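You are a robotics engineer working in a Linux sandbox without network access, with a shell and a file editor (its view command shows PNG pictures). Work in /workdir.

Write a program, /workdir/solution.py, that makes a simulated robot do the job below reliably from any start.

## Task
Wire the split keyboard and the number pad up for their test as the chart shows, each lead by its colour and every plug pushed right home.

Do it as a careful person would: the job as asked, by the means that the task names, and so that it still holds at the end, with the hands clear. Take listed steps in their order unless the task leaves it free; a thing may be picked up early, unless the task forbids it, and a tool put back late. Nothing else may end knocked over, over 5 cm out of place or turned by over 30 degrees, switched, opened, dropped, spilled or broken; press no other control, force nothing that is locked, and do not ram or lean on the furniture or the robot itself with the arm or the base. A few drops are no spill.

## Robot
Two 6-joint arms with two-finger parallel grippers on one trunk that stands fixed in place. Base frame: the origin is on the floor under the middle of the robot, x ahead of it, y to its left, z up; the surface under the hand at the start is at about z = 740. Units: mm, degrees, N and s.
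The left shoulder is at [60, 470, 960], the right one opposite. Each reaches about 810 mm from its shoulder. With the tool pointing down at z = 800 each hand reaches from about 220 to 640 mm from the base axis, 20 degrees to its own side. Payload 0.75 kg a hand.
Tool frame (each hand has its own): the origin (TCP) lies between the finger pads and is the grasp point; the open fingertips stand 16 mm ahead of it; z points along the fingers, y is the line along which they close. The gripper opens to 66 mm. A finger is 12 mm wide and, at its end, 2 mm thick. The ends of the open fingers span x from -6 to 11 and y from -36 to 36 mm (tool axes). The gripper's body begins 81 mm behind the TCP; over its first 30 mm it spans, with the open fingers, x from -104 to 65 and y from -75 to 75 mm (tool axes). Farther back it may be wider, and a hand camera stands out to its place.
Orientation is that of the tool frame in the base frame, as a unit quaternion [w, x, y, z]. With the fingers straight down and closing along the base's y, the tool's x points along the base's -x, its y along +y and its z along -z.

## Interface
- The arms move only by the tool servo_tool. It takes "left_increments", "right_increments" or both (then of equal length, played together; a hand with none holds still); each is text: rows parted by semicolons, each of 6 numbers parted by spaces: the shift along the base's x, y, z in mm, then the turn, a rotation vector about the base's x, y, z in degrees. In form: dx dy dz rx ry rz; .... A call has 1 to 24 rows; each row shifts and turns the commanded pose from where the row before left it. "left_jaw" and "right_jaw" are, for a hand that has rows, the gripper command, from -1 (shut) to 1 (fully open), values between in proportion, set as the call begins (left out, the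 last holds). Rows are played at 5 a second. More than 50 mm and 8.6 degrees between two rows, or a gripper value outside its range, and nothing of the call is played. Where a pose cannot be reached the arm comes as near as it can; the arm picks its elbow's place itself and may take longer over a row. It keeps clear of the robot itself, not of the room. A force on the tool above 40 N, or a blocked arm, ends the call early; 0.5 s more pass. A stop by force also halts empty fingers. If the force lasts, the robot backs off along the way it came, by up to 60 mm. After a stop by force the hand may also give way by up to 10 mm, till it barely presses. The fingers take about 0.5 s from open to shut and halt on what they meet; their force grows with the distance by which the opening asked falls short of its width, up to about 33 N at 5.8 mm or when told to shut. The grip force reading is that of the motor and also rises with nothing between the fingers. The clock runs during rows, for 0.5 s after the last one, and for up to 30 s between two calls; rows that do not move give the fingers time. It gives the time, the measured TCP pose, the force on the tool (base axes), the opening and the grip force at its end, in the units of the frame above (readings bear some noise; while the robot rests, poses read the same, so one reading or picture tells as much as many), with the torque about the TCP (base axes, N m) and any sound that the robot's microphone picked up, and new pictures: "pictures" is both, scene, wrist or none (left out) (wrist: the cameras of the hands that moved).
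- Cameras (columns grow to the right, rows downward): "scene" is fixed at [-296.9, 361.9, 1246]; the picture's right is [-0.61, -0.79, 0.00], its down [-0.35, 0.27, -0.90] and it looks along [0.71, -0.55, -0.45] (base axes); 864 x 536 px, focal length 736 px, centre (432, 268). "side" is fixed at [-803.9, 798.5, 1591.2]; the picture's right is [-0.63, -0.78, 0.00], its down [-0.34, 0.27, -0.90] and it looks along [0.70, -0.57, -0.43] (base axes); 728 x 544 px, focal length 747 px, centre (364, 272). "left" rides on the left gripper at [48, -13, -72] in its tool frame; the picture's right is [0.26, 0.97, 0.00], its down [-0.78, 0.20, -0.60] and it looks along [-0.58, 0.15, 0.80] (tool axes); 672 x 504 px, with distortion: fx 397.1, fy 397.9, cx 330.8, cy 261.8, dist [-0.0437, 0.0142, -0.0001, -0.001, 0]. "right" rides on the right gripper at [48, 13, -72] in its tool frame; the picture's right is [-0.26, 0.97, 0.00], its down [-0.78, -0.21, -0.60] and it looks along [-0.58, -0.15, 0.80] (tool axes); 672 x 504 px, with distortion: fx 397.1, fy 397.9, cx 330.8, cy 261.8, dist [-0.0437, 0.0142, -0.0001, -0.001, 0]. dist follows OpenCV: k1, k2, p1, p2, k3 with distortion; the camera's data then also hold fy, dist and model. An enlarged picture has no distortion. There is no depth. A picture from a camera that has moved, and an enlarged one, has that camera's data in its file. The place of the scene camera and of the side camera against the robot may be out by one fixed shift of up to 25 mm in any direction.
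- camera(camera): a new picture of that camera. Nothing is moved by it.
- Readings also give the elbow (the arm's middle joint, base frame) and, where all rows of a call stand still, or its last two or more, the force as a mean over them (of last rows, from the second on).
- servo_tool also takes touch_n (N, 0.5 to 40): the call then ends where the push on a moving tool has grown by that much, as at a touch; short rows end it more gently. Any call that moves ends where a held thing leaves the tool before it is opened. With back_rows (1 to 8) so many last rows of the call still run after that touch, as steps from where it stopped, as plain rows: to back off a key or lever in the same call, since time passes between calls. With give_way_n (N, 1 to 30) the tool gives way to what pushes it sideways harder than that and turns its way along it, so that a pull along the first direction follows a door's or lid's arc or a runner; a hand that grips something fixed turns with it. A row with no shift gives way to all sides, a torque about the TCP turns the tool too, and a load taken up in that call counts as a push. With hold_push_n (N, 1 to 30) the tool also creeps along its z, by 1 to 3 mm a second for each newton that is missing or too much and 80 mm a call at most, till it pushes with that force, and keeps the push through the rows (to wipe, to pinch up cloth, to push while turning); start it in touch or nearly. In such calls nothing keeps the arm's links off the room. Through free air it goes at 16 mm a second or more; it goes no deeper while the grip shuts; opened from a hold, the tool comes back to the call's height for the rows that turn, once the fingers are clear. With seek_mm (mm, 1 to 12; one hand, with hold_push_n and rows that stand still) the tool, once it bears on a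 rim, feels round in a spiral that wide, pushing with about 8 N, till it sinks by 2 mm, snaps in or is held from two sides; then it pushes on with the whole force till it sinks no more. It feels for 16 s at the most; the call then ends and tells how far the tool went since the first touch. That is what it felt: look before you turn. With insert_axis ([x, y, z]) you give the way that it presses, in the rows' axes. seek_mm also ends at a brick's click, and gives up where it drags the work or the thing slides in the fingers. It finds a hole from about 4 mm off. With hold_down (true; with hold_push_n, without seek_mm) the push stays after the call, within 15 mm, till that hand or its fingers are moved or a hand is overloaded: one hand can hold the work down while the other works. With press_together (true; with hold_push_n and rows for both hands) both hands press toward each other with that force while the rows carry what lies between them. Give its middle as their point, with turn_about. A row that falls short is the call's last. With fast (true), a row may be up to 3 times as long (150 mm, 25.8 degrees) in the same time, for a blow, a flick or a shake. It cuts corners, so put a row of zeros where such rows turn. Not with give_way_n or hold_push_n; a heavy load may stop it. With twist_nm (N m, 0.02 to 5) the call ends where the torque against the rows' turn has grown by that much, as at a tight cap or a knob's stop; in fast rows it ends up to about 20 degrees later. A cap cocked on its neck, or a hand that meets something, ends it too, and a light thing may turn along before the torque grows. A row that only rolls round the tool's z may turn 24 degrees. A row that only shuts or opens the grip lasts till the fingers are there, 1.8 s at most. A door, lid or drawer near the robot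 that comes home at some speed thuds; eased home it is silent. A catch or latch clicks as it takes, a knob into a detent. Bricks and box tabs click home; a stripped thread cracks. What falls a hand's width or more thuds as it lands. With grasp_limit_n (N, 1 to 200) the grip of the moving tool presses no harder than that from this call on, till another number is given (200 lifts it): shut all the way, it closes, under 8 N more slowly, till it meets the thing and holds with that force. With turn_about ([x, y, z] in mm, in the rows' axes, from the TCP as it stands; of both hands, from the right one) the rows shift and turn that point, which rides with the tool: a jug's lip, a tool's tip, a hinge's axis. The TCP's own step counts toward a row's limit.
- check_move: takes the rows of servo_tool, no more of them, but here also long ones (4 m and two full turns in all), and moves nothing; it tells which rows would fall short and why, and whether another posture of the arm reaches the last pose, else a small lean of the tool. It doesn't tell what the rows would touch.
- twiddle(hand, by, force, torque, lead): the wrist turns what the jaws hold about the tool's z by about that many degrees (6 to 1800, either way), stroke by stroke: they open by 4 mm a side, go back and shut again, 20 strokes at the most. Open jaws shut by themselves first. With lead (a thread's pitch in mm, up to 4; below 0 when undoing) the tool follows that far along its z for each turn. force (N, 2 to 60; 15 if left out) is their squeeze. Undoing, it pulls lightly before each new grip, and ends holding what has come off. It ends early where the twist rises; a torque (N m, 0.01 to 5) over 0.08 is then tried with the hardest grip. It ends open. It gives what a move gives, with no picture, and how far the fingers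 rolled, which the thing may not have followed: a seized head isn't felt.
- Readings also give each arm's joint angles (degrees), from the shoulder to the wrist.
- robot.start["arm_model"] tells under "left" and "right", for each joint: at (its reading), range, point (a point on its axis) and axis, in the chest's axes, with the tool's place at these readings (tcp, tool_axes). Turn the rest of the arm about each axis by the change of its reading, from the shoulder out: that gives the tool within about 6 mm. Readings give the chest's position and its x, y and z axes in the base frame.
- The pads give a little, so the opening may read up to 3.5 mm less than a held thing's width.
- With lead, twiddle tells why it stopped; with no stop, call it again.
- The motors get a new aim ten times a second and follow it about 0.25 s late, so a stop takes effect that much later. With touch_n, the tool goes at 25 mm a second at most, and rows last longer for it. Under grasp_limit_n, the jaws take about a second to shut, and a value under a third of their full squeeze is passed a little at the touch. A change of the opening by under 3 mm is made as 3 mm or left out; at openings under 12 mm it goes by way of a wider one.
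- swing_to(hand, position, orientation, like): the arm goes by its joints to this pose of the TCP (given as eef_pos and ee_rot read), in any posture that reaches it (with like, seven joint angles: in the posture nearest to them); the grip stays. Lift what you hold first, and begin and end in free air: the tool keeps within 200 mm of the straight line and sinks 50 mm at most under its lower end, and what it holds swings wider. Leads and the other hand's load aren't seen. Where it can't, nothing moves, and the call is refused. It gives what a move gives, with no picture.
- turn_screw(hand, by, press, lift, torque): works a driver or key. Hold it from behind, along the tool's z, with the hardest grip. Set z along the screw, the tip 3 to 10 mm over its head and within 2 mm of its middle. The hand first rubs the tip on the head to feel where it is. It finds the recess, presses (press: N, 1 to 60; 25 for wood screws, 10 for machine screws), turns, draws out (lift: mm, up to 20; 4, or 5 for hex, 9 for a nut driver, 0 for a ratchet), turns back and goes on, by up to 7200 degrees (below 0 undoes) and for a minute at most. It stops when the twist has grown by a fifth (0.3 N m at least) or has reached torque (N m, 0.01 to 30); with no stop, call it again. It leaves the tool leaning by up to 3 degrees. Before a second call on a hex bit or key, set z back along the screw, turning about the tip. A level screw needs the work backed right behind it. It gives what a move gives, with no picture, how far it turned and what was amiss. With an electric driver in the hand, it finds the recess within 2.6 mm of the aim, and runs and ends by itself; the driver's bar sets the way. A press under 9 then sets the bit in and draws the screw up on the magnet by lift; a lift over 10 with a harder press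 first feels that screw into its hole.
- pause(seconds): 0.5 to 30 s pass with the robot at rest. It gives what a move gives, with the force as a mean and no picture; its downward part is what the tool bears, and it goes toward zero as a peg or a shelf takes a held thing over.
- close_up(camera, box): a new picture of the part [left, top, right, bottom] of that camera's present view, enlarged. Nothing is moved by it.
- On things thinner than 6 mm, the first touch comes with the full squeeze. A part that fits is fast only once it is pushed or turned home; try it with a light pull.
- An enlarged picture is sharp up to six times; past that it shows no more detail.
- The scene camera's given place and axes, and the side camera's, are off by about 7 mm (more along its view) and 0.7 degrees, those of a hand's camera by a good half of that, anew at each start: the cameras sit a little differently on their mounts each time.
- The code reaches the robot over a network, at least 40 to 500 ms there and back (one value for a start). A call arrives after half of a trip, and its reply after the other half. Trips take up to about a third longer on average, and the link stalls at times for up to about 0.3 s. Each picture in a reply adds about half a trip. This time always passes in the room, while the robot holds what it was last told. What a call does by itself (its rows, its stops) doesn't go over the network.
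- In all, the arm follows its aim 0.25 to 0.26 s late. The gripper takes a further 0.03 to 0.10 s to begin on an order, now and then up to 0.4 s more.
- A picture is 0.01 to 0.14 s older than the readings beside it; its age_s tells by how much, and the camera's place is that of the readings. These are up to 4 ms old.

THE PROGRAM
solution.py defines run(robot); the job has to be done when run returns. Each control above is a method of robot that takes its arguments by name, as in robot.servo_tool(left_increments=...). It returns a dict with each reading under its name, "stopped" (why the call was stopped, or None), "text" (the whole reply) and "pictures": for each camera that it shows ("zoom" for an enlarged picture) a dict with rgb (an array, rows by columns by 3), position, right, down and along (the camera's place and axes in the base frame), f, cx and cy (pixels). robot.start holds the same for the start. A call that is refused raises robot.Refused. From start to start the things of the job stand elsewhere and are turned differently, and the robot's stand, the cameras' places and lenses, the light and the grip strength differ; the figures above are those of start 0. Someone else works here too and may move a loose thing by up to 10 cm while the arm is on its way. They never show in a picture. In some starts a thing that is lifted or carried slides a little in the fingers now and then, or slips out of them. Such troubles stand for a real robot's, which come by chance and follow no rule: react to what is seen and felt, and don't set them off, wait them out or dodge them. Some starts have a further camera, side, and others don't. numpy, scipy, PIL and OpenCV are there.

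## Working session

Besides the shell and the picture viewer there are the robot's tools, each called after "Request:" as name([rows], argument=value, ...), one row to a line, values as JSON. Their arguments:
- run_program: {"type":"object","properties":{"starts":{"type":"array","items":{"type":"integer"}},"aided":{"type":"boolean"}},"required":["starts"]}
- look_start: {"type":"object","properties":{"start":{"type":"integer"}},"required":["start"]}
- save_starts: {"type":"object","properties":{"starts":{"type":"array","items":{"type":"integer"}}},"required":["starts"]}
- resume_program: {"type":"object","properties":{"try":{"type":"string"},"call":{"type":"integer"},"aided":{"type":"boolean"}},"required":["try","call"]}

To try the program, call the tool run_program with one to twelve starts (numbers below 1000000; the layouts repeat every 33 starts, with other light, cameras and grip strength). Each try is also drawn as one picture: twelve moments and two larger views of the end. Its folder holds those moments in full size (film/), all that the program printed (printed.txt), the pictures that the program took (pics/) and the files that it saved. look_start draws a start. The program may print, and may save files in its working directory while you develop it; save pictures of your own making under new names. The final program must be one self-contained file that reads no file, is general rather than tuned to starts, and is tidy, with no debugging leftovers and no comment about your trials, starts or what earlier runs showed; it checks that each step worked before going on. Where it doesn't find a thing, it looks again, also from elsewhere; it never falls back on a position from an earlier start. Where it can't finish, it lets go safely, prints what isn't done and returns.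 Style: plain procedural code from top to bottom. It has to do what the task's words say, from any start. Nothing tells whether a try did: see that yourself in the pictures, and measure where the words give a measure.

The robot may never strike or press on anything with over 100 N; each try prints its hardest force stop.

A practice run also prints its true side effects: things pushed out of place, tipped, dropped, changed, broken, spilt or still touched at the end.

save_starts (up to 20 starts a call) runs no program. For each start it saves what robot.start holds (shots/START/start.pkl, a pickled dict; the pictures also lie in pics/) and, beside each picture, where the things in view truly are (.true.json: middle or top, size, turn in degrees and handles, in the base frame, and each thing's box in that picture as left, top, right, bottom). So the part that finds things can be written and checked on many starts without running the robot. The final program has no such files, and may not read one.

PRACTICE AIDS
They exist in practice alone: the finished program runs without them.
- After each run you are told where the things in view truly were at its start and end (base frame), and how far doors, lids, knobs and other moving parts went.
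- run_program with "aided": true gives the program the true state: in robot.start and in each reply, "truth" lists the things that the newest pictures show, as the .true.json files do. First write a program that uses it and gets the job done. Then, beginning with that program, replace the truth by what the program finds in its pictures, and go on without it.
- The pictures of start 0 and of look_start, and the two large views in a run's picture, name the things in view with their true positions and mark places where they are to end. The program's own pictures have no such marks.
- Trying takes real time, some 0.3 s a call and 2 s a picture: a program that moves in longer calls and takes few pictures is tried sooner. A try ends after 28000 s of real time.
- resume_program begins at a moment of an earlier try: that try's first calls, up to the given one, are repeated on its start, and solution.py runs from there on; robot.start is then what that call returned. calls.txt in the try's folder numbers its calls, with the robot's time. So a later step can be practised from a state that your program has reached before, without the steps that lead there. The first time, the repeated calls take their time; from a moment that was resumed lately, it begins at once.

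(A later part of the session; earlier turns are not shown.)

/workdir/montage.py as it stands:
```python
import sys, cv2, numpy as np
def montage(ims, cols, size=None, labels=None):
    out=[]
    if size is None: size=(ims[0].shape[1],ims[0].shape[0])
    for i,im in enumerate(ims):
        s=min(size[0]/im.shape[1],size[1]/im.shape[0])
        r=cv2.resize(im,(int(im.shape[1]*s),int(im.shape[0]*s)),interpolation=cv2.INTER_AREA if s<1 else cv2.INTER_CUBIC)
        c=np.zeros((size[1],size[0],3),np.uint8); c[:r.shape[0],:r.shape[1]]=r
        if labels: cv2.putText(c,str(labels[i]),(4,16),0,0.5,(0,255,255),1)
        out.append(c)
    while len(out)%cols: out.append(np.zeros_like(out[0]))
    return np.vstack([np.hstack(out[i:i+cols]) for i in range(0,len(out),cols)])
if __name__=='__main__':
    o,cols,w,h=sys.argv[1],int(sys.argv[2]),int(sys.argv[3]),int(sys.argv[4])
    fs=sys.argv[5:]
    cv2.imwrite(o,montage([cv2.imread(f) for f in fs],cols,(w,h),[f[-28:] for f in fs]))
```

View /workdir/tmp/m1.png

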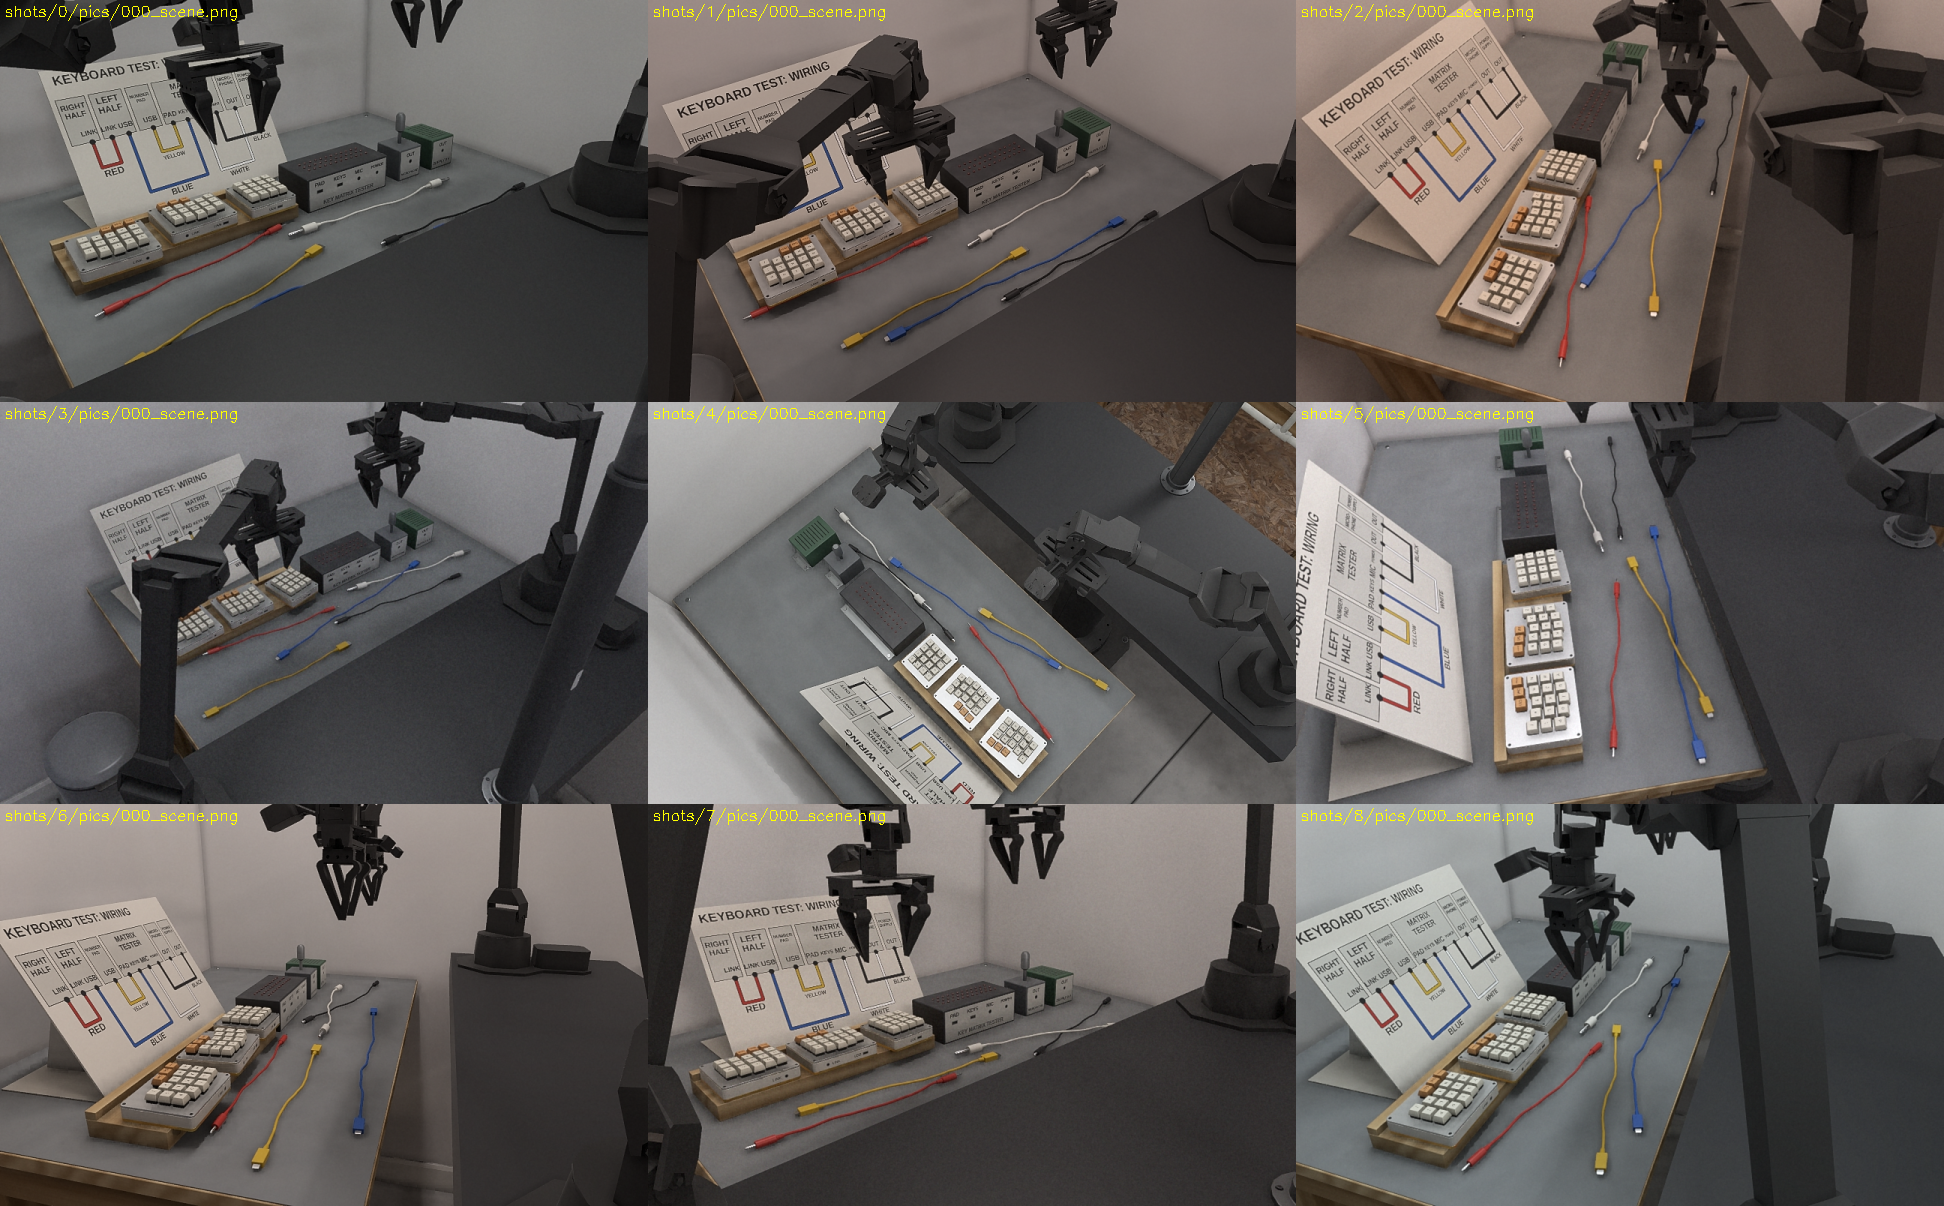

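```bash
cd /workdir; python3 montage.py tmp/m2.png 4 490 304 $(for i in $(seq 9 32); do echo shots/$i/pics/000_scene.png; done)
python3 - <<'EOF'
import json,glob,pickle
import numpy as np
for s in range(33):
    seen={}
    for f in glob.glob(f'shots/{s}/pics/*.true.json'):
        for t in json.load(open(f))['things']:
            seen[(t['name'],tuple(t['centre']))]=t
    d=pickle.load(open(f'shots/{s}/start.pkl','rb'))
    print(s,' '.join(f"{''.join(w[0] for w in k[0].split())}({k[1][0]:.0f},{k[1][1]:.0f},{t.get('yaw'):.0f})" for k,t in sorted(seen.items()) if 'lead' not in k[0]), 'z',min(k[1][2] for k in seen), list(d['pictures']))
EOF
```

```text
0 bpp(294,-583,179) bpp(298,-230,-1) bnup(271,155,7) lkh(522,25,90) np(517,-106,88) rsjp(404,209,9) rsjp(453,-95,-171) wljp(407,-467,178) wljp(416,-133,-2) ynup(278,219,15) ywup(351,-105,-167) z 742.0 ['scene', 'right', 'left', 'side']
1 bpp(249,-420,180) bpp(250,-67,0) bnup(295,131,-2) bwup(276,-350,178) lkh(522,75,90) rsjp(455,-12,178) rsjp(467,296,-3) wljp(393,-107,5) wljp(421,-440,-175) ynup(323,193,0) ywup(322,-139,180) z 742.0 ['scene', 'right', 'left', 'side']
2 bpp(241,-131,0) bpp(243,-485,-180) bnup(405,141,-12) bwup(302,-330,168) lkh(515,75,95) rsjp(400,276,11) rsjp(461,-25,-169) wljp(394,-536,179) wljp(403,-202,-2) ynup(291,161,12) ywup(359,-163,-167) z 742.0 ['scene', 'right', 'left', 'side']
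3 bpp(311,-459,172) bpp(360,-109,-8) bnup(353,70,8) bwup(417,-408,-172) lkh(522,75,90) rsjp(411,-110,171) rsjp(461,194,-9) wljp(373,-550,169) wljp(435,-222,-11) ynup(305,280,-3) ywup(289,-52,177) z 743.0 ['scene', 'right', 'left', 'side']
4 bpp(489,-130,-4) bpp(507,-479,-167) bnup(354,102,15) bwup(453,-369,-172) lkh(569,19,93) rsjp(436,-95,170) rsjp(488,209,-10) wljp(466,-574,178) wljp(477,-240,2) ynup(308,218,13) ywup(381,-105,-167) z 742.0 ['scene', 'right', 'left', 'side']
5 bpp(254,-542,174) bpp(288,-190,-6) bnup(256,302,0) bwup(219,-179,176) np(460,-57,94) rsjp(320,-34,170) rsjp(375,269,-10) wljp(334,-168,5) wljp(366,-500,-175) ynup(226,233,4) ywup(279,-95,-174) z 742.0 ['scene', 'right', 'left', 'side']
6 bpp(377,-544,169) bpp(481,-208,-20) bnup(298,179,6) bwup(348,-300,-174) lkh(555,73,95) rsjp(487,222,2) rsjp(498,-85,-178) wljp(430,-146,-1) wljp(468,-475,171) ynup(402,279,3) ywup(421,-53,-177) z 742.0 ['scene', 'right', 'left', 'side']
7 bpp(318,-235,14) bpp(405,-577,-166) bnup(261,219,2) bwup(275,-262,-178) lkh(516,82,90) rsjp(348,-40,176) rsjp(370,267,-4) wljp(289,-449,144) wljp(409,-142,-8) ynup(411,181,-8) ywup(363,-148,172) z 742.0 ['scene', 'right', 'left', 'side']
8 bpp(322,-197,0) bpp(323,-551,-180) bnup(258,125,20) bwup(307,-349,180) lkh(506,69,88) rsjp(384,-38,169) rsjp(443,264,-11) wljp(394,-436,174) wljp(426,-104,-6) ynup(281,215,16) ywup(368,-106,-165) z 742.0 ['scene', 'right', 'left', 'side']
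9 bpp(457,-241,3) bpp(477,-594,-177) bnup(352,183,1) bwup(359,-299,-179) lkh(611,75,90) rsjp(460,281,2) rsjp(474,-27,-177) wljp(368,-430,161) wljp(475,-114,-19) ynup(370,271,6) ywup(408,-58,-174) z 742.0 ['scene', 'right', 'left', 'side']
10 bpp(298,-495,174) bpp(337,-144,-6) bnup(316,290,10) bwup(403,-184,-170) lkh(546,75,85) rsjp(487,273,0) rsjp(489,-35,-180) wljp(472,-555,179) wljp(477,-221,-1) ynup(377,292,2) ywup(390,-40,-178) z 742.0 ['scene', 'right', 'left', 'side']
11 bpp(345,-613,173) bpp(388,-262,-7) bnup(467,226,-15) bwup(341,-237,173) lkh(572,25,90) rsjp(447,-121,169) rsjp(508,181,-12) wljp(448,-566,177) wljp(463,-233,-3) ynup(315,193,11) ywup(376,-133,-168) z 742.0 ['scene', 'right', 'left', 'side']
12 bpp(365,-130,9) bpp(420,-479,-171) bnup(302,151,-2) bwup(288,-331,178) lkh(500,77,86) rsjp(392,254,4) rsjp(429,-52,-176) wljp(397,-223,8) wljp(446,-553,-172) ynup(455,259,-21) ywup(338,-52,159) z 742.0 ['scene', 'right', 'left', 'side']
13 bpp(374,-573,170) bpp(436,-225,-10) bnup(278,298,-3) bwup(256,-184,177) lkh(521,72,90) rsjp(370,-8,174) rsjp(403,299,-6) wljp(277,-421,161) wljp(384,-105,-19) ynup(264,212,11) ywup(297,-117,-176) z 742.0 ['scene', 'right', 'left', 'side']
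14 bpp(365,-574,177) bpp(462,-241,-7) bnup(250,222,-1) bwup(242,-260,179) lkh(511,73,94) rsjp(400,-7,175) rsjp(428,300,-5) wljp(416,-95,1) wljp(422,-428,-178) ynup(363,163,-2) ywup(349,-169,178) z 742.0 ['scene', 'right', 'left', 'side']
15 bpp(409,-235,2) bpp(417,-587,-179) bnup(259,303,4) bwup(296,-178,-176) lkh(517,81,93) rsjp(410,-8,171) rsjp(458,297,-9) wljp(371,-149,11) wljp(434,-477,-169) ynup(309,250,2) ywup(322,-82,-178) z 742.0 ['scene', 'right', 'left', 'side']
16 bpp(306,-208,14) bpp(391,-552,-166) bnup(274,269,-1) bwup(263,-213,179) lkh(498,76,95) rsjp(401,-19,169) rsjp(458,284,-11) wljp(427,-124,2) wljp(437,-457,-178) ynup(305,81,19) ywup(411,-233,-161) z 742.0 ['scene', 'right', 'left', 'side']
17 bpp(428,-576,-175) bpp(459,-228,-16) bnup(241,143,3) bwup(269,-338,-177) lkh(514,72,90) rsjp(349,297,11) rsjp(410,-5,-169) wljp(354,-475,156) wljp(394,-147,2) ynup(287,204,2) ywup(297,-128,-178) z 742.0 ['scene', 'right', 'left', 'side']
18 bpp(344,-195,5) bpp(375,-547,-175) bnup(334,135,-4) bwup(296,-346,176) lkh(570,70,91) rsjp(498,273,2) rsjp(510,-35,-178) wljp(460,-120,2) wljp(475,-453,-177) ynup(317,268,23) ywup(445,-38,-157) z 742.0 ['scene', 'right', 'left', 'side']
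19 bpp(257,-558,165) bpp(349,-217,-15) bnup(280,292,3) bwup(303,-189,-177) lkh(522,75,90) rsjp(438,-24,180) rsjp(441,284,-1) wljp(438,-442,180) wljp(441,-108,-1) ynup(387,297,-4) ywup(362,-34,176) z 742.0 ['scene', 'right', 'left', 'side']
20 bpp(298,-566,170) bpp(362,-219,-11) bnup(273,255,0) bwup(269,-227,180) lkh(522,75,90) rsjp(368,283,1) rsjp(373,-25,-179) wljp(367,-444,171) wljp(421,-114,-10) ynup(356,195,-8) ywup(311,-134,172) z 742.0 ['scene', 'right', 'left', 'side']
21 bpp(294,-440,167) bpp(372,-95,-13) bnup(304,105,-2) bwup(284,-376,178) lkh(514,74,85) rsjp(401,211,10) rsjp(453,-93,-170) wljp(407,-175,5) wljp(438,-508,-175) ynup(324,220,-4) ywup(306,-111,164) z 742.0 ['scene', 'right', 'left', 'side']
22 bpp(306,-573,175) bpp(339,-221,-5) bnup(297,281,0) bwup(298,-199,-180) lkh(519,82,87) rsjp(395,288,0) rsjp(399,-20,-179) wljp(353,-444,173) wljp(396,-113,-8) ynup(262,219,0) ywup(328,-104,-172) z 742.0 ['scene', 'right', 'left', 'side']
23 bpp(297,-559,176) bpp(319,-207,-4) bnup(292,295,14) bwup(410,-172,-165) lkh(515,73,87) rsjp(370,-52,170) rsjp(417,253,-11) wljp(428,-56,0) wljp(431,-390,-179) ynup(348,193,-10) ywup(322,-138,176) z 742.0 ['scene', 'right', 'left', 'side']
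24 bpp(336,-619,166) bpp(425,-277,-14) bnup(269,191,2) bwup(360,-268,-144) lkh(522,25,90) rsjp(361,-58,167) rsjp(432,242,-13) wljp(269,-503,178) wljp(332,-179,-16) ynup(357,239,-9) ywup(305,-89,171) z 743.0 ['scene', 'right', 'left', 'side']
25 bpp(247,-66,4) bpp(275,-419,-176) bnup(361,195,-3) bwup(351,-285,179) np(497,-59,95) rsjp(332,-5,-149) rsjp(385,266,-10) wljp(382,-458,177) wljp(397,-124,-3) ynup(331,286,-6) ywup(296,-44,174) z 742.0 ['scene', 'right', 'left', 'side']
26 bpp(347,-587,167) bpp(426,-242,-13) bnup(381,147,-22) bwup(288,-325,172) lkh(522,75,90) rsjp(345,-38,166) rsjp(422,260,-15) wljp(376,-140,6) wljp(413,-472,-174) ynup(355,227,-12) ywup(304,-100,171) z 742.0 ['scene', 'right', 'left', 'side']
27 bpp(280,-534,176) bpp(303,-181,-4) bnup(362,187,7) bwup(424,-291,-173) lkh(522,75,90) rsjp(371,252,6) rsjp(407,-54,-174) wljp(368,-159,12) wljp(436,-486,-168) ynup(329,273,5) ywup(359,-57,-175) z 742.0 ['scene', 'right', 'left', 'side']
28 bpp(405,-561,178) bpp(417,-208,-2) bnup(265,131,7) bwup(243,-348,175) lkh(495,74,90) rsjp(385,265,9) rsjp(436,-39,-170) wljp(367,-528,180) wljp(369,-194,-1) ynup(252,267,15) ywup(336,-54,-165) z 742.0 ['scene', 'right', 'left', 'side']
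29 bpp(349,-244,9) bpp(403,-593,-171) bnup(261,135,-2) bwup(248,-346,178) np(508,-60,88) rsjp(382,297,1) rsjp(438,-4,-161) wljp(398,-108,4) wljp(422,-441,-176) ynup(431,165,-17) ywup(333,-152,163) z 742.0 ['scene', 'right', 'left', 'side']
30 bpp(240,-117,3) bpp(259,-470,-177) bnup(230,261,-3) bwup(203,-220,177) lkh(453,74,84) rsjp(318,-135,164) rsjp(405,160,-17) wljp(326,-223,13) wljp(403,-548,-167) ynup(267,284,3) ywup(283,-47,-177) z 742.0 ['scene', 'right', 'left', 'side']
31 bpp(336,-177,10) bpp(397,-525,-170) bnup(335,123,-2) bwup(316,-359,178) lkh(545,25,92) rsjp(438,191,14) rsjp(513,-108,-166) wljp(425,-209,7) wljp(467,-541,-173) ynup(453,98,2) ywup(464,-234,-178) z 742.0 ['scene', 'right', 'left', 'side']
32 bpp(246,-116,0) bnup(256,294,4) bwup(289,-187,-176) lkh(499,76,88) np(499,-62,94) rsjp(353,-17,-177) rsjp(406,271,11) wljp(415,-549,178) wljp(425,-215,-2) ynup(363,283,-1) ywup(394,-48,177) z 742.0 ['scene', 'right', 'left', 'side']
```

View /workdir/tmp/m2.png

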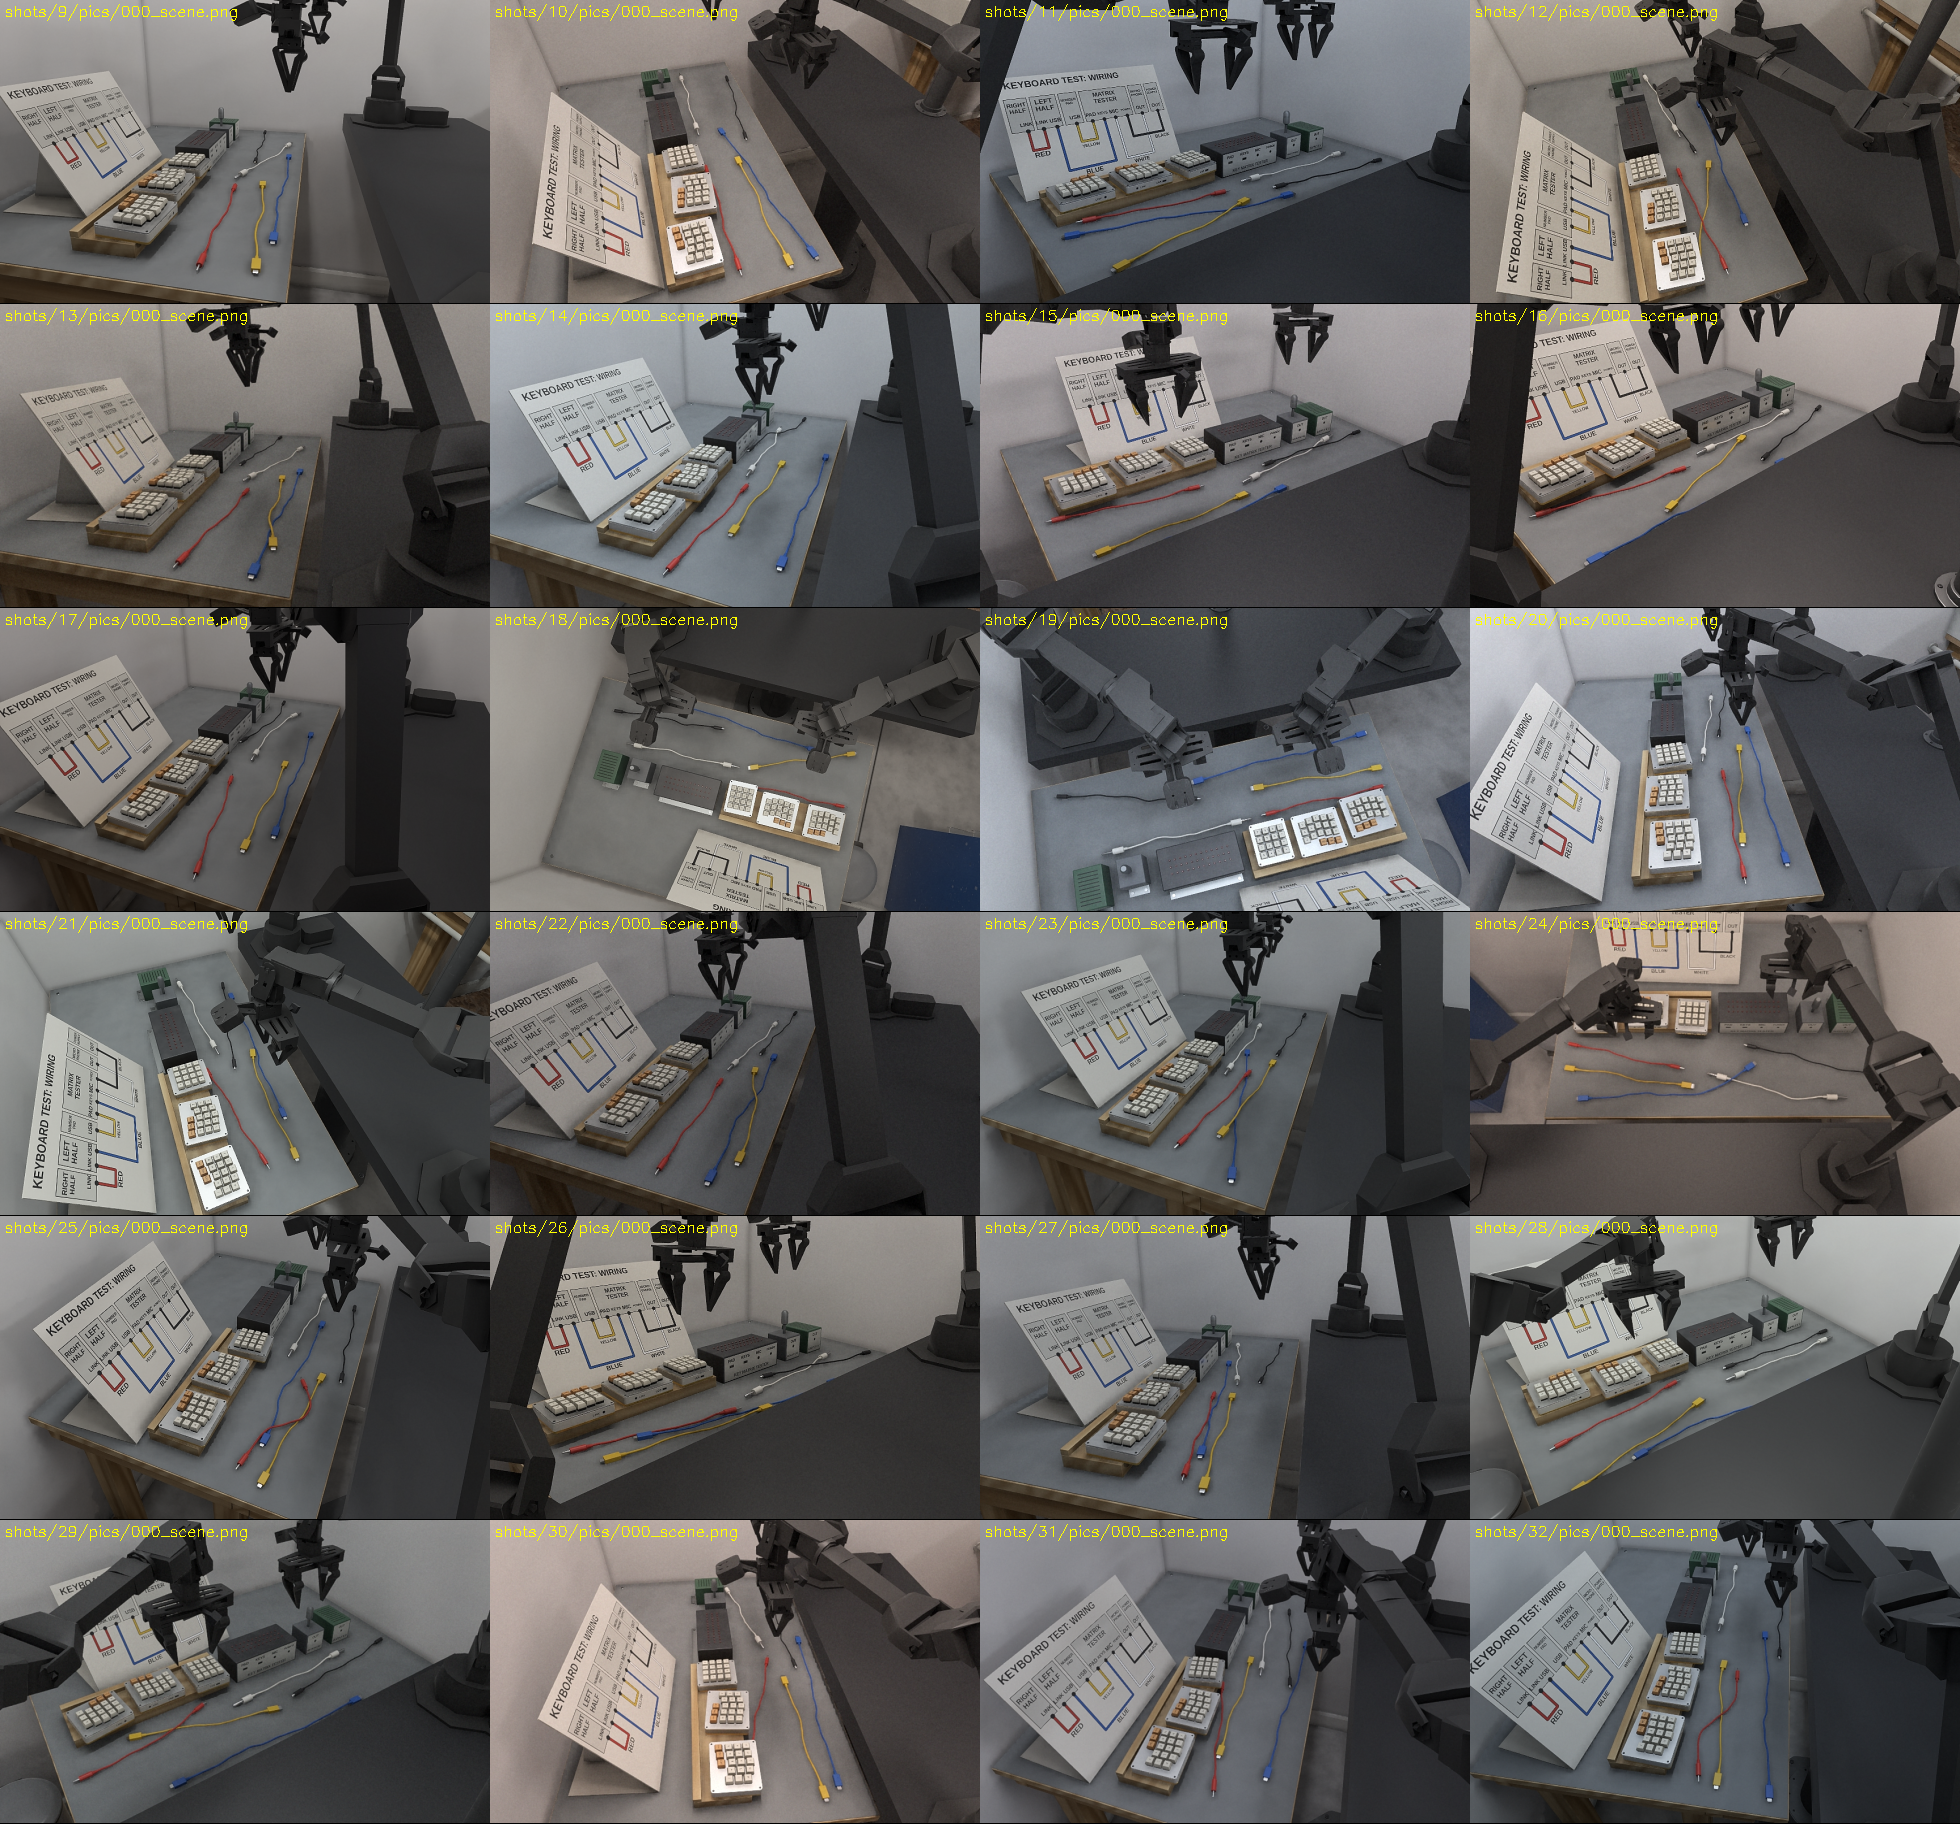

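```bash
cd /workdir; cat > solution.py <<'EOF'
import os, pickle, time
import numpy as np
from scipy.spatial.transform import Rotation as Rot

LOG=[]
def pose(r,h):
    q=r[h+'_ee_rot']
    return np.array(r[h+'_eef_pos'],float), Rot.from_quat([q[1],q[2],q[3],q[0]])
DOWN=Rot.from_matrix(np.diag([-1.,1,-1]))
def run(robot):
    print(os.getcwd(), os.listdir('.'), os.path.exists('/workdir/montage.py'), os.cpu_count())
    st={'r':robot.start}
    cmd={h:pose(robot.start,h) for h in ('left','right')}
    def go(h,p,R,jaw=None,**kw):
        p0,R0=cmd[h]
        dp=np.array(p)-p0; dr=(R*R0.inv()).as_rotvec(degrees=True)
        n=int(max(1,np.ceil(np.linalg.norm(dp)/30),np.ceil(np.linalg.norm(dr)/6)))
        row=' '.join('%.3f'%v for v in np.r_[dp,dr]/n)
        a={h+'_increments':';'.join([row]*n+['0 0 0 0 0 0']*2)}
        if jaw is not None: a[h+'_jaw']=jaw
        t=time.time()
        r=robot.servo_tool(**a,**kw); cmd[h]=(np.array(p,float),R); st['r']=r
        pp,RR=pose(r,h)
        print('go',h,np.round(p,1),'err',np.round(pp-p,1),np.round((RR*R.inv()).as_rotvec(degrees=True),1),'F',r[h+'_force'],r['stopped'],'t',r['time'],'real %.1f'%(time.time()-t))
        LOG.append(r)
        return r
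    def zoom(h,box):
        t=time.time()
        r=robot.close_up(camera=h,box=box); LOG.append(r); print('zoom',box,r['pictures']['zoom']['rgb'].shape,time.time()-t); return r
    r=go('left',[390,150,850],DOWN,pictures='wrist'); print(r['text']); print(r.get('truth'))
    r=zoom('left',[168,200,504,452]); print({k:(v if k!='pictures' else {a:b for a,b in v['zoom'].items() if a!='rgb'}) for k,v in r.items()})
    r=go('left',[430,140,800],DOWN,pictures='wrist')
    r=go('left',[430,25,800],DOWN,pictures='wrist')
    r=zoom('left',[168,200,504,452])
    r=go('left',[430,-100,800],DOWN,pictures='wrist')
    r=go('left',[430,-100,800],DOWN,jaw=-0.7,pictures='wrist')
    r=go('left',[430,25,800],DOWN,jaw=-1,pictures='wrist')
    r=go('left',[350,200,950],DOWN,jaw=1,pictures='wrist')
    r=go('right',[400,-260,850],DOWN,pictures='wrist')
    r=go('right',[430,-260,800],DOWN,pictures='wrist')
    r=zoom('right',[168,200,504,452])
    r=go('right',[430,-440,800],DOWN,pictures='wrist')
    r=go('right',[430,-440,800],DOWN,jaw=-0.65,pictures='both')
    for k in range(6):
        p=cmd['right'][0]+[0,1,0]
        go('right',p,DOWN)
    for k in range(8):
        p=cmd['right'][0]+[0,-1,0]
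        go('right',p,DOWN)
    for k in range(8):
        p=cmd['right'][0]+[0,0,1]
        go('right',p,DOWN)
    for k in range(10):
        p=cmd['right'][0]+[0,0,-1]
        go('right',p,DOWN)
    pickle.dump(LOG,open('log.pkl','wb'))
EOF
```

```text
(no output)
```

Request:
run_program(starts=[0], aided=true)

```text
start 0: the program ran to its end; ended at 63 s after 46 calls; force stops 0; side effects: none; picture: runs/003_start0/film.png
truly, at the start (base frame, mm): red test lead middle [428.0, 57.0, 743.0]; red small jack plug middle [404.0, 209.0, 745.0], turned 9.0 degrees; red small jack plug middle [453.0, -95.0, 745.0], turned -171.0 degrees; blue test lead middle [278.0, -84.0, 742.0]; blue narrow usb plug middle [271.0, 155.0, 744.0], turned 7.0 degrees; yellow test lead middle [315.0, 58.0, 743.0]; yellow narrow usb plug middle [278.0, 219.0, 744.0], turned 15.0 degrees; yellow wide usb plug middle [351.0, -105.0, 745.0], turned -167.0 degrees; white test lead middle [411.0, -300.0, 743.0]; white large jack plug middle [416.0, -133.0, 747.0], turned -2.0 degrees; white large jack plug middle [407.0, -467.0, 747.0], turned 178.0 degrees; black test lead middle [295.0, -406.0, 743.0]; black power plug middle [298.0, -230.0, 746.0], turned -1.0 degrees; black power plug middle [294.0, -583.0, 746.0], turned 179.0 degrees; left keyboard half middle [522.0, 25.0, 786.0], turned 90.0 degrees; number pad middle [517.0, -106.0, 786.0], turned 88.0 degrees
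truly, at the end (base frame, mm): red test lead middle [428.0, 57.0, 743.0]; red small jack plug middle [404.0, 209.0, 745.0], turned 9.0 degrees; red small jack plug middle [453.0, -95.0, 745.0], turned -171.0 degrees; blue test lead middle [278.0, -84.0, 742.0]; yellow test lead middle [315.0, 58.0, 743.0]; yellow narrow usb plug middle [278.0, 219.0, 744.0], turned 15.0 degrees; yellow wide usb plug middle [351.0, -105.0, 745.0], turned -167.0 degrees; white test lead middle [411.0, -300.0, 743.0]; white large jack plug middle [416.0, -133.0, 747.0], turned -2.0 degrees; white large jack plug middle [407.0, -467.0, 747.0], turned 178.0 degrees; black test lead middle [295.0, -406.0, 743.0]; black power plug middle [298.0, -230.0, 746.0], turned -1.0 degrees; black power plug middle [294.0, -583.0, 746.0], turned 179.0 degrees; right keyboard half middle [501.0, 168.0, 785.0], turned 88.0 degrees; number pad middle [517.0, -106.0, 786.0], turned 88.0 degrees; left keyboard half middle [522.0, 25.0, 786.0], turned 90.0 degrees
0.] err [-4.3  0.9 -3. ] [0.2 0.5 0. ] F [1.4, 0.6, -3.3] None t 34.2 real 1.1
go right [ 430. -438.  800.] err [-4.3  1.8 -2.9] [0.2 0.5 0. ] F [3.4, 1.3, -3.5] None t 35.5 real 1.5
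go right [ 430. -439.  800.] err [-4.4  1.4 -2.9] [0.2 0.5 0. ] F [3.0, 1.1, -2.3] None t 36.7 real 1.2
go right [ 430. -440.  800.] err [-4.3  1.3 -2.8] [0.2 0.5 0. ] F [2.3, 1.5, -1.6] None t 38.0 real 1.1
go right [ 430. -441.  800.] err [-3.8  1.8 -2.8] [0.3 0.3 0. ] F [3.2, 0.5, -2.1] None t 39.2 real 1.0
go right [ 430. -442.  800.] err [-3.8  1.5 -2.8] [0.3 0.3 0. ] F [1.7, 0.7, -2.0] None t 40.5 real 0.9
go right [ 430. -442.  801.] err [-3.9  1.2 -3.8] [0.3 0.5 0. ] F [3.4, 1.0, -3.1] None t 41.7 real 1.4
go right [ 430. -442.  802.] err [-4.8  1.2 -4.4] [0.3 0.7 0. ] F [2.7, 0.0, -4.6] None t 42.9 real 0.9
go right [ 430. -442.  803.] err [-5.3  1.  -5.3] [0.3 0.8 0. ] F [3.9, 1.1, -4.2] None t 44.2 real 1.1
go right [ 430. -442.  804.] err [-5.7  0.9 -5.7] [0.3 0.9 0. ] F [3.4, 1.4, -4.7] None t 45.4 real 1.0
go right [ 430. -442.  805.] err [-5.4  1.1 -6. ] [0.3 0.8 0. ] F [4.1, 0.3, -5.0] None t 46.7 real 1.0
go right [ 430. -442.  806.] err [-5.4  0.9 -6.4] [0.3 0.9 0. ] F [3.8, 0.9, -4.4] None t 47.9 real 1.1
go right [ 430. -442.  807.] err [-5.5  0.7 -5.5] [0.3 0.9 0. ] F [3.5, 0.6, -4.2] None t 49.1 real 0.8
go right [ 430. -442.  808.] err [-5.9  0.9 -5.5] [0.3 0.9 0. ] F [2.6, 1.1, -4.0] None t 50.4 real 0.8
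go right [ 430. -442.  807.] err [-5.7  0.9 -4.3] [ 0.3  0.8 -0.1] F [3.0, 0.8, -3.3] None t 51.6 real 0.9
go right [ 430. -442.  806.] err [-5.   0.7 -3.3] [ 0.3  0.7 -0.1] F [1.3, 0.4, -2.3] None t 52.9 real 0.8
go right [ 430. -442.  805.] err [-4.5  0.7 -2.2] [ 0.3  0.5 -0.1] F [0.5, 0.8, -1.2] None t 54.1 real 1.1
go right [ 430. -442.  804.] err [-3.8  0.8 -1.3] [ 0.3  0.2 -0.1] F [0.6, 0.9, -1.7] None t 55.4 real 0.9
go right [ 430. -442.  803.] err [-3.4  0.8 -0.2] [ 0.3  0.2 -0.1] F [-0.2, 0.3, 0.1] None t 56.6 real 1.1
go right [ 430. -442.  802.] err [-2.7  0.7  0.7] [ 0.3  0.  -0.1] F [0.8, -0.4, 1.4] None t 57.9 real 1.1
go right [ 430. -442.  801.] err [-2.   0.6  1.7] [ 0.3 -0.2 -0.1] F [0.4, 0.5, 1.9] None t 59.1 real 0.9
go right [ 430. -442.  800.] err [-1.7  0.6  2.6] [ 0.3 -0.3 -0.1] F [-1.3, 0.0, 2.4] None t 60.4 real 1.3
go right [ 430. -442.  799.] err [-1.9  0.9  2.6] [ 0.3 -0.2 -0.1] F [-2.0, 0.5, 2.8] None t 61.6 real 1.0
go right [ 430. -442.  798.] err [-1.7  0.9  2.6] [ 0.3 -0.3 -0.1] F [-0.3, 0.2, 2.1] None t 62.8 real 1.0
```

```bash
cd /workdir; ls -R runs/003_start0 | head -70; head -c 5000 runs/003_start0/printed.txt; head -5 runs/003_start0/calls.txt
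```

```text
runs/003_start0:
calls.txt
film
film.png
log.pkl
pics
printed.txt
solution.py

runs/003_start0/film:
00_0s.png
01_6s.png
02_11s.png
03_17s.png
04_23s.png
05_28s.png
06_34s.png
07_40s.png
08_47s.png
09_53s.png
10_59s.png
11_63s.png

runs/003_start0/pics:
000_left.json
000_left.png
000_right.json
000_right.png
000_scene.json
000_scene.png
000_side.json
000_side.png
001_left.json
001_left.png
002_zoom.json
002_zoom.png
003_left.json
003_left.png
004_left.json
004_left.png
006_zoom.json
006_zoom.png
007_left.json
007_left.png
008_left.json
008_left.png
009_left.json
009_left.png
011_left.json
011_left.png
012_right.json
012_right.png
014_right.json
014_right.png
015_zoom.json
015_zoom.png
016_right.json
016_right.png
017_right.json
017_right.png
017_scene.json
017_scene.png
/workdir/runs/003_start0 ['.link', 'solution.py', 'printed.txt', 'pics'] True 2
go left [390 150 850] err [-2.6  1.8 -1.8] [0.2 0.2 0.1] F [6.8, -7.4, -1.9] None t 2.4 real 3.4
time: 2.4
left_eef_pos: [387.4, 151.8, 848.2]
left_ee_rot: [-0.002, -0.001, 1.0, 0.002]
left_force: [6.8, -7.4, -1.9]
left_mean force: [7.57, -7.69, -2.89]
left_ft_torque: [0.12, 0.01, 0.08]
left_width: 65.9
left_grasp_force: 0.0
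left_joint angles: [44.2, 28.6, 0.0, 90.7, 0.1, 61.0, 44.2]
left_elbow: [201.1, 333.0, 1195.1]
right_eef_pos: [367.5, -353.5, 1061.7]
right_ee_rot: [-0.008, 0.002, 1.0, -0.003]
right_force: [0.6, 0.0, 0.3]
right_mean force: [0.44, 0.13, 0.22]
right_ft_torque: [-0.09, -0.01, -0.03]
right_width: 65.9
right_grasp_force: 0.0
right_joint angles: [20.7, -5.1, 0.0, 95.6, 0.1, 90.5, 20.9]
right_elbow: [90.0, -459.1, 1264.0]
left joints allow a turn about the tool's z of: [220.0, -130.0]
chest position: [-0.1, -0.0, 959.8]
chest axes: [[1.0, 0.0, 0.0], [0.0, 1.0, 0.0], [0.0, 0.0, 1.0]]
[{'name': 'red test lead', 'centre': [428.0, 57.0, 743.0], 'corners': [[449.0, -72.0, 745.0], [408.0, 185.0, 745.0], [408.0, 185.0, 745.0], [449.0, -72.0, 745.0]], 'top_z': 746.0}, {'name': 'red small jack plug', 'centre': [404.0, 209.0, 745.0], 'size': [11.0, 11.0, 52.0], 'yaw': 9.0, 'tilt': 90, 'foot_top_z': [739.0, 752.0]}, {'name': 'red small jack plug', 'centre': [453.0, -95.0, 745.0], 'size': [11.0, 11.0, 52.0], 'yaw': -171.0, 'tilt': 90, 'foot_top_z': [739.0, 752.0]}, {'name': 'blue test lead', 'centre': [278.0, -84.0, 742.0], 'corners': [[272.0, -304.0, 745.0], [273.0, 135.0, 744.0], [273.0, 135.0, 744.0], [272.0, -304.0, 745.0]], 'top_z': 745.0}, {'name': 'yellow test lead', 'centre': [315.0, 58.0, 743.0], 'corners': [[347.0, -84.0, 745.0], [283.0, 199.0, 744.0], [283.0, 199.0, 744.0], [347.0, -84.0, 745.0]], 'top_z': 745.0}, {'name': 'yellow narrow usb plug', 'centre': [278.0, 219.0, 744.0], 'size': [15.0, 9.0, 44.0], 'yaw': 15.0, 'tilt': 90, 'foot_top_z': [740.0, 749.0]}, {'name': 'yellow wide usb plug', 'centre': [351.0, -105.0, 745.0], 'size': [16.0, 10.0, 47.0], 'yaw': -167.0, 'tilt': 90, 'foot_top_z': [740.0, 750.0]}, {'name': 'white test lead', 'centre': [411.0, -300.0, 743.0], 'corners':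 [[415.0, -165.0, 747.0], [415.0, -165.0, 747.0], [408.0, -435.0, 747.0], [408.0, -435.0, 747.0]], 'top_z': 748.0}, {'name': 'white large jack plug', 'centre': [416.0, -133.0, 747.0], 'size': [15.0, 15.0, 68.0], 'yaw': -2.0, 'tilt': 90, 'foot_top_z': [739.0, 756.0]}, {'name': 'white large jack plug', 'centre': [407.0, -467.0, 747.0], 'size': [15.0, 15.0, 68.0], 'yaw': 178.0, 'tilt': 90, 'foot_top_z': [739.0, 756.0]}, {'name': 'black test lead', 'centre': [295.0, -406.0, 743.0], 'corners': [[298.0, -251.0, 746.0], [298.0, -251.0, 746.0], [294.0, -561.0, 746.0], [294.0, -561.0, 746.0]], 'top_z': 746.0}, {'name': 'black power plug', 'centre': [298.0, -230.0, 746.0], 'size': [12.0, 12.0, 48.0], 'yaw': -1.0, 'tilt': 90, 'foot_top_z': [739.0, 753.0]}, {'name': 'black power plug', 'centre': [294.0, -583.0, 746.0], 'size': [12.0, 12.0, 48.0], 'yaw': 179.0, 'tilt': 90, 'foot_top_z': [739.0, 753.0]}, {'name': 'right keyboard half', 'centre': [501.0, 168.0, 785.0], 'size': [120.0, 104.0, 38.0], 'yaw': 88.0, 'tilt': 1, 'foot_top_z': [765.0, 806.0]}, {'name': 'left keyboard half', 'centre': [522.0, 25.0, 786.0], 'size': [120.0, 104.0, 38.0], 'yaw': 90.0, 'tilt': 0, 'foot_top_z': [767.0, 805.0]}, {'name': 'number pad', 'centre': [517.0, -106.0, 786.0], 'size': [92.0, 104.0, 38.0], 'yaw': 88.0, 'tilt': 0, 'foot_top_z': [767.0, 805.0]}]
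zoom [168, 200, 504, 452] (506, 672, 3) 1.095149040222168
{'stopped': None, 'text': '1.97 times; it has an f, cx and cy of its own', '1.97 times; it has an f, cx and cy of its own': '', 'truth': [{'name': 'red test lead', 'centre': [428.0, 57.0, 743.0], 'corners': [[449.0, -72.0, 745.0], [408.0, 185.0, 745.0], [408.0, 185.0, 745.0], [449.0, -72.0, 745.0]], 'top_z': 746.0}, {'name': 'red small jack plug', 'centre': [404.0, 209.0, 745.0], 'size': [11.0, 11.0, 52.0], 'yaw': 9.0, 'tilt': 90, 'foot_top_z': [739.0, 752.0]}, {'name': 'red small jack plug', 'centre': [453.0, -95.0, 745.0], 'size': [11.0, 11.0, 52.0], 'yaw': -171.0, 'tilt': 90, 'foot_top_z': [739.0, 752.0]}, {'name': 'blue test lead', 'centre': [278.0, -84.0, 742.0], 'corners': [[272.0, -304.0, 745.0], [273.0, 135.0, 744.0], [273.0, 135.0, 744.0], [272.0, -304.0, 745.0]], 'top_z': 745.0}, {'name': 'yellow test lead', 'centre': [315.0, 58.0, 743.0], 'corners': [[347.0, -84.0, 745.0], [283.0, 199.0, 744.0], [283.0, 199.0, 744.0], [347.0, -84.0, 745.0]], 'top_z': 745.0}, {'name': 'yellow narrow usb plug', 'centre': [278.0, 219.0, 744.0], 'size': [15.0, 9.0, 44.0], 'yaw': 15.0, 'tilt': 90, 'foot_top_z': [740.0, 749.0]}, {'name': 'yellow wide usb plug', 'centre': [351.0, -105.0, 745.0], 'size': [16.0, 10.0, 47.0], 'yaw': -167.0, 'tilt': 90, 'foot_top_z': [740.0, 750.0]}, {'name': 'white test lead', 'centre': [411.0, -300.0, 743.0], 'corners': [[415.0, -165.0, 747.0],1 2.4 s servo_tool
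2 2.6 s close_up
3 4.4 s servo_tool
4 6.3 s servo_tool
5 6.5 s close_up
```

```bash
cd /workdir; grep '^go' runs/003_start0/printed.txt | head -14; cd runs/003_start0/pics; python3 - <<'EOF'
import sys; sys.path.insert(0,'/workdir')
from montage import montage
import cv2,glob
fs=[f for f in sorted(glob.glob('*.png')) if not f.startswith('000') and 'scene' not in f]
cv2.imwrite('/workdir/tmp/m.png',montage([cv2.imread(f)[::-1,::-1] for f in fs[:12]],3,(660,495),fs))
EOF
```

```text
go left [390 150 850] err [-2.6  1.8 -1.8] [0.2 0.2 0.1] F [6.8, -7.4, -1.9] None t 2.4 real 3.4
go left [430 140 800] err [-5.6  2.2  4.4] [-0.2 -0.1  0. ] F [-6.3, 4.5, 3.3] None t 4.4 real 2.7
go left [430  25 800] err [-4.2  5.1  1.7] [-0.1  0.  -0.2] F [-10.7, 13.5, 1.5] None t 6.3 real 2.8
go left [ 430 -100  800] err [-2.6 91.8  0.4] [-0.1 -0.1 -0.5] F [-8.3, 10.1, 0.9] None t 7.6 real 1.9
go left [ 430 -100  800] err [-2.4 90.9 -0.2] [-0.2 -0.2 -0.3] F [1.0, -1.6, 1.0] None t 9.3 real 2.6
go left [430  25 800] err [-6.  91.5 -6. ] [0.1 0.3 0.5] F [9.0, -9.7, -3.3] None t 11.5 real 2.6
go left [350 200 950] err [-0.9 86.2  5. ] [-0.6  0.2 -0.1] F [6.7, -5.7, -0.3] None t 14.4 real 3.9
go right [ 400 -260  850] err [-0.4 -0.6  2.6] [ 0.3 -0.6  0. ] F [1.0, 0.6, 3.3] None t 17.1 real 3.5
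go right [ 430 -260  800] err [-5.5 -1.3 -0.4] [-0.1  0.  -0.2] F [-6.6, -4.0, 3.1] None t 18.6 real 2.6
go right [ 430 -440  800] err [-3.8  0.4 -4.2] [ 0.3  0.3 -0.1] F [7.2, 0.5, -3.6] None t 21.1 real 2.9
go right [ 430 -440  800] err [-4.4  0.5 -3.9] [ 0.2  0.6 -0.1] F [4.9, 0.4, -4.1] None t 22.9 real 3.0
go right [ 430. -439.  800.] err [-4.7 -0.5 -3.7] [ 0.2  0.7 -0.1] F [2.3, -0.3, -3.5] None t 24.3 real 1.2
go right [ 430. -438.  800.] err [-4.7 -1.4 -3.6] [ 0.2  0.7 -0.1] F [3.4, -0.3, -3.0] None t 25.5 real 1.0
go right [ 430. -437.  800.] err [-4.6 -2.4 -3.5] [ 0.2  0.6 -0.1] F [0.6, -0.9, -2.8] None t 26.8 real 1.0
```

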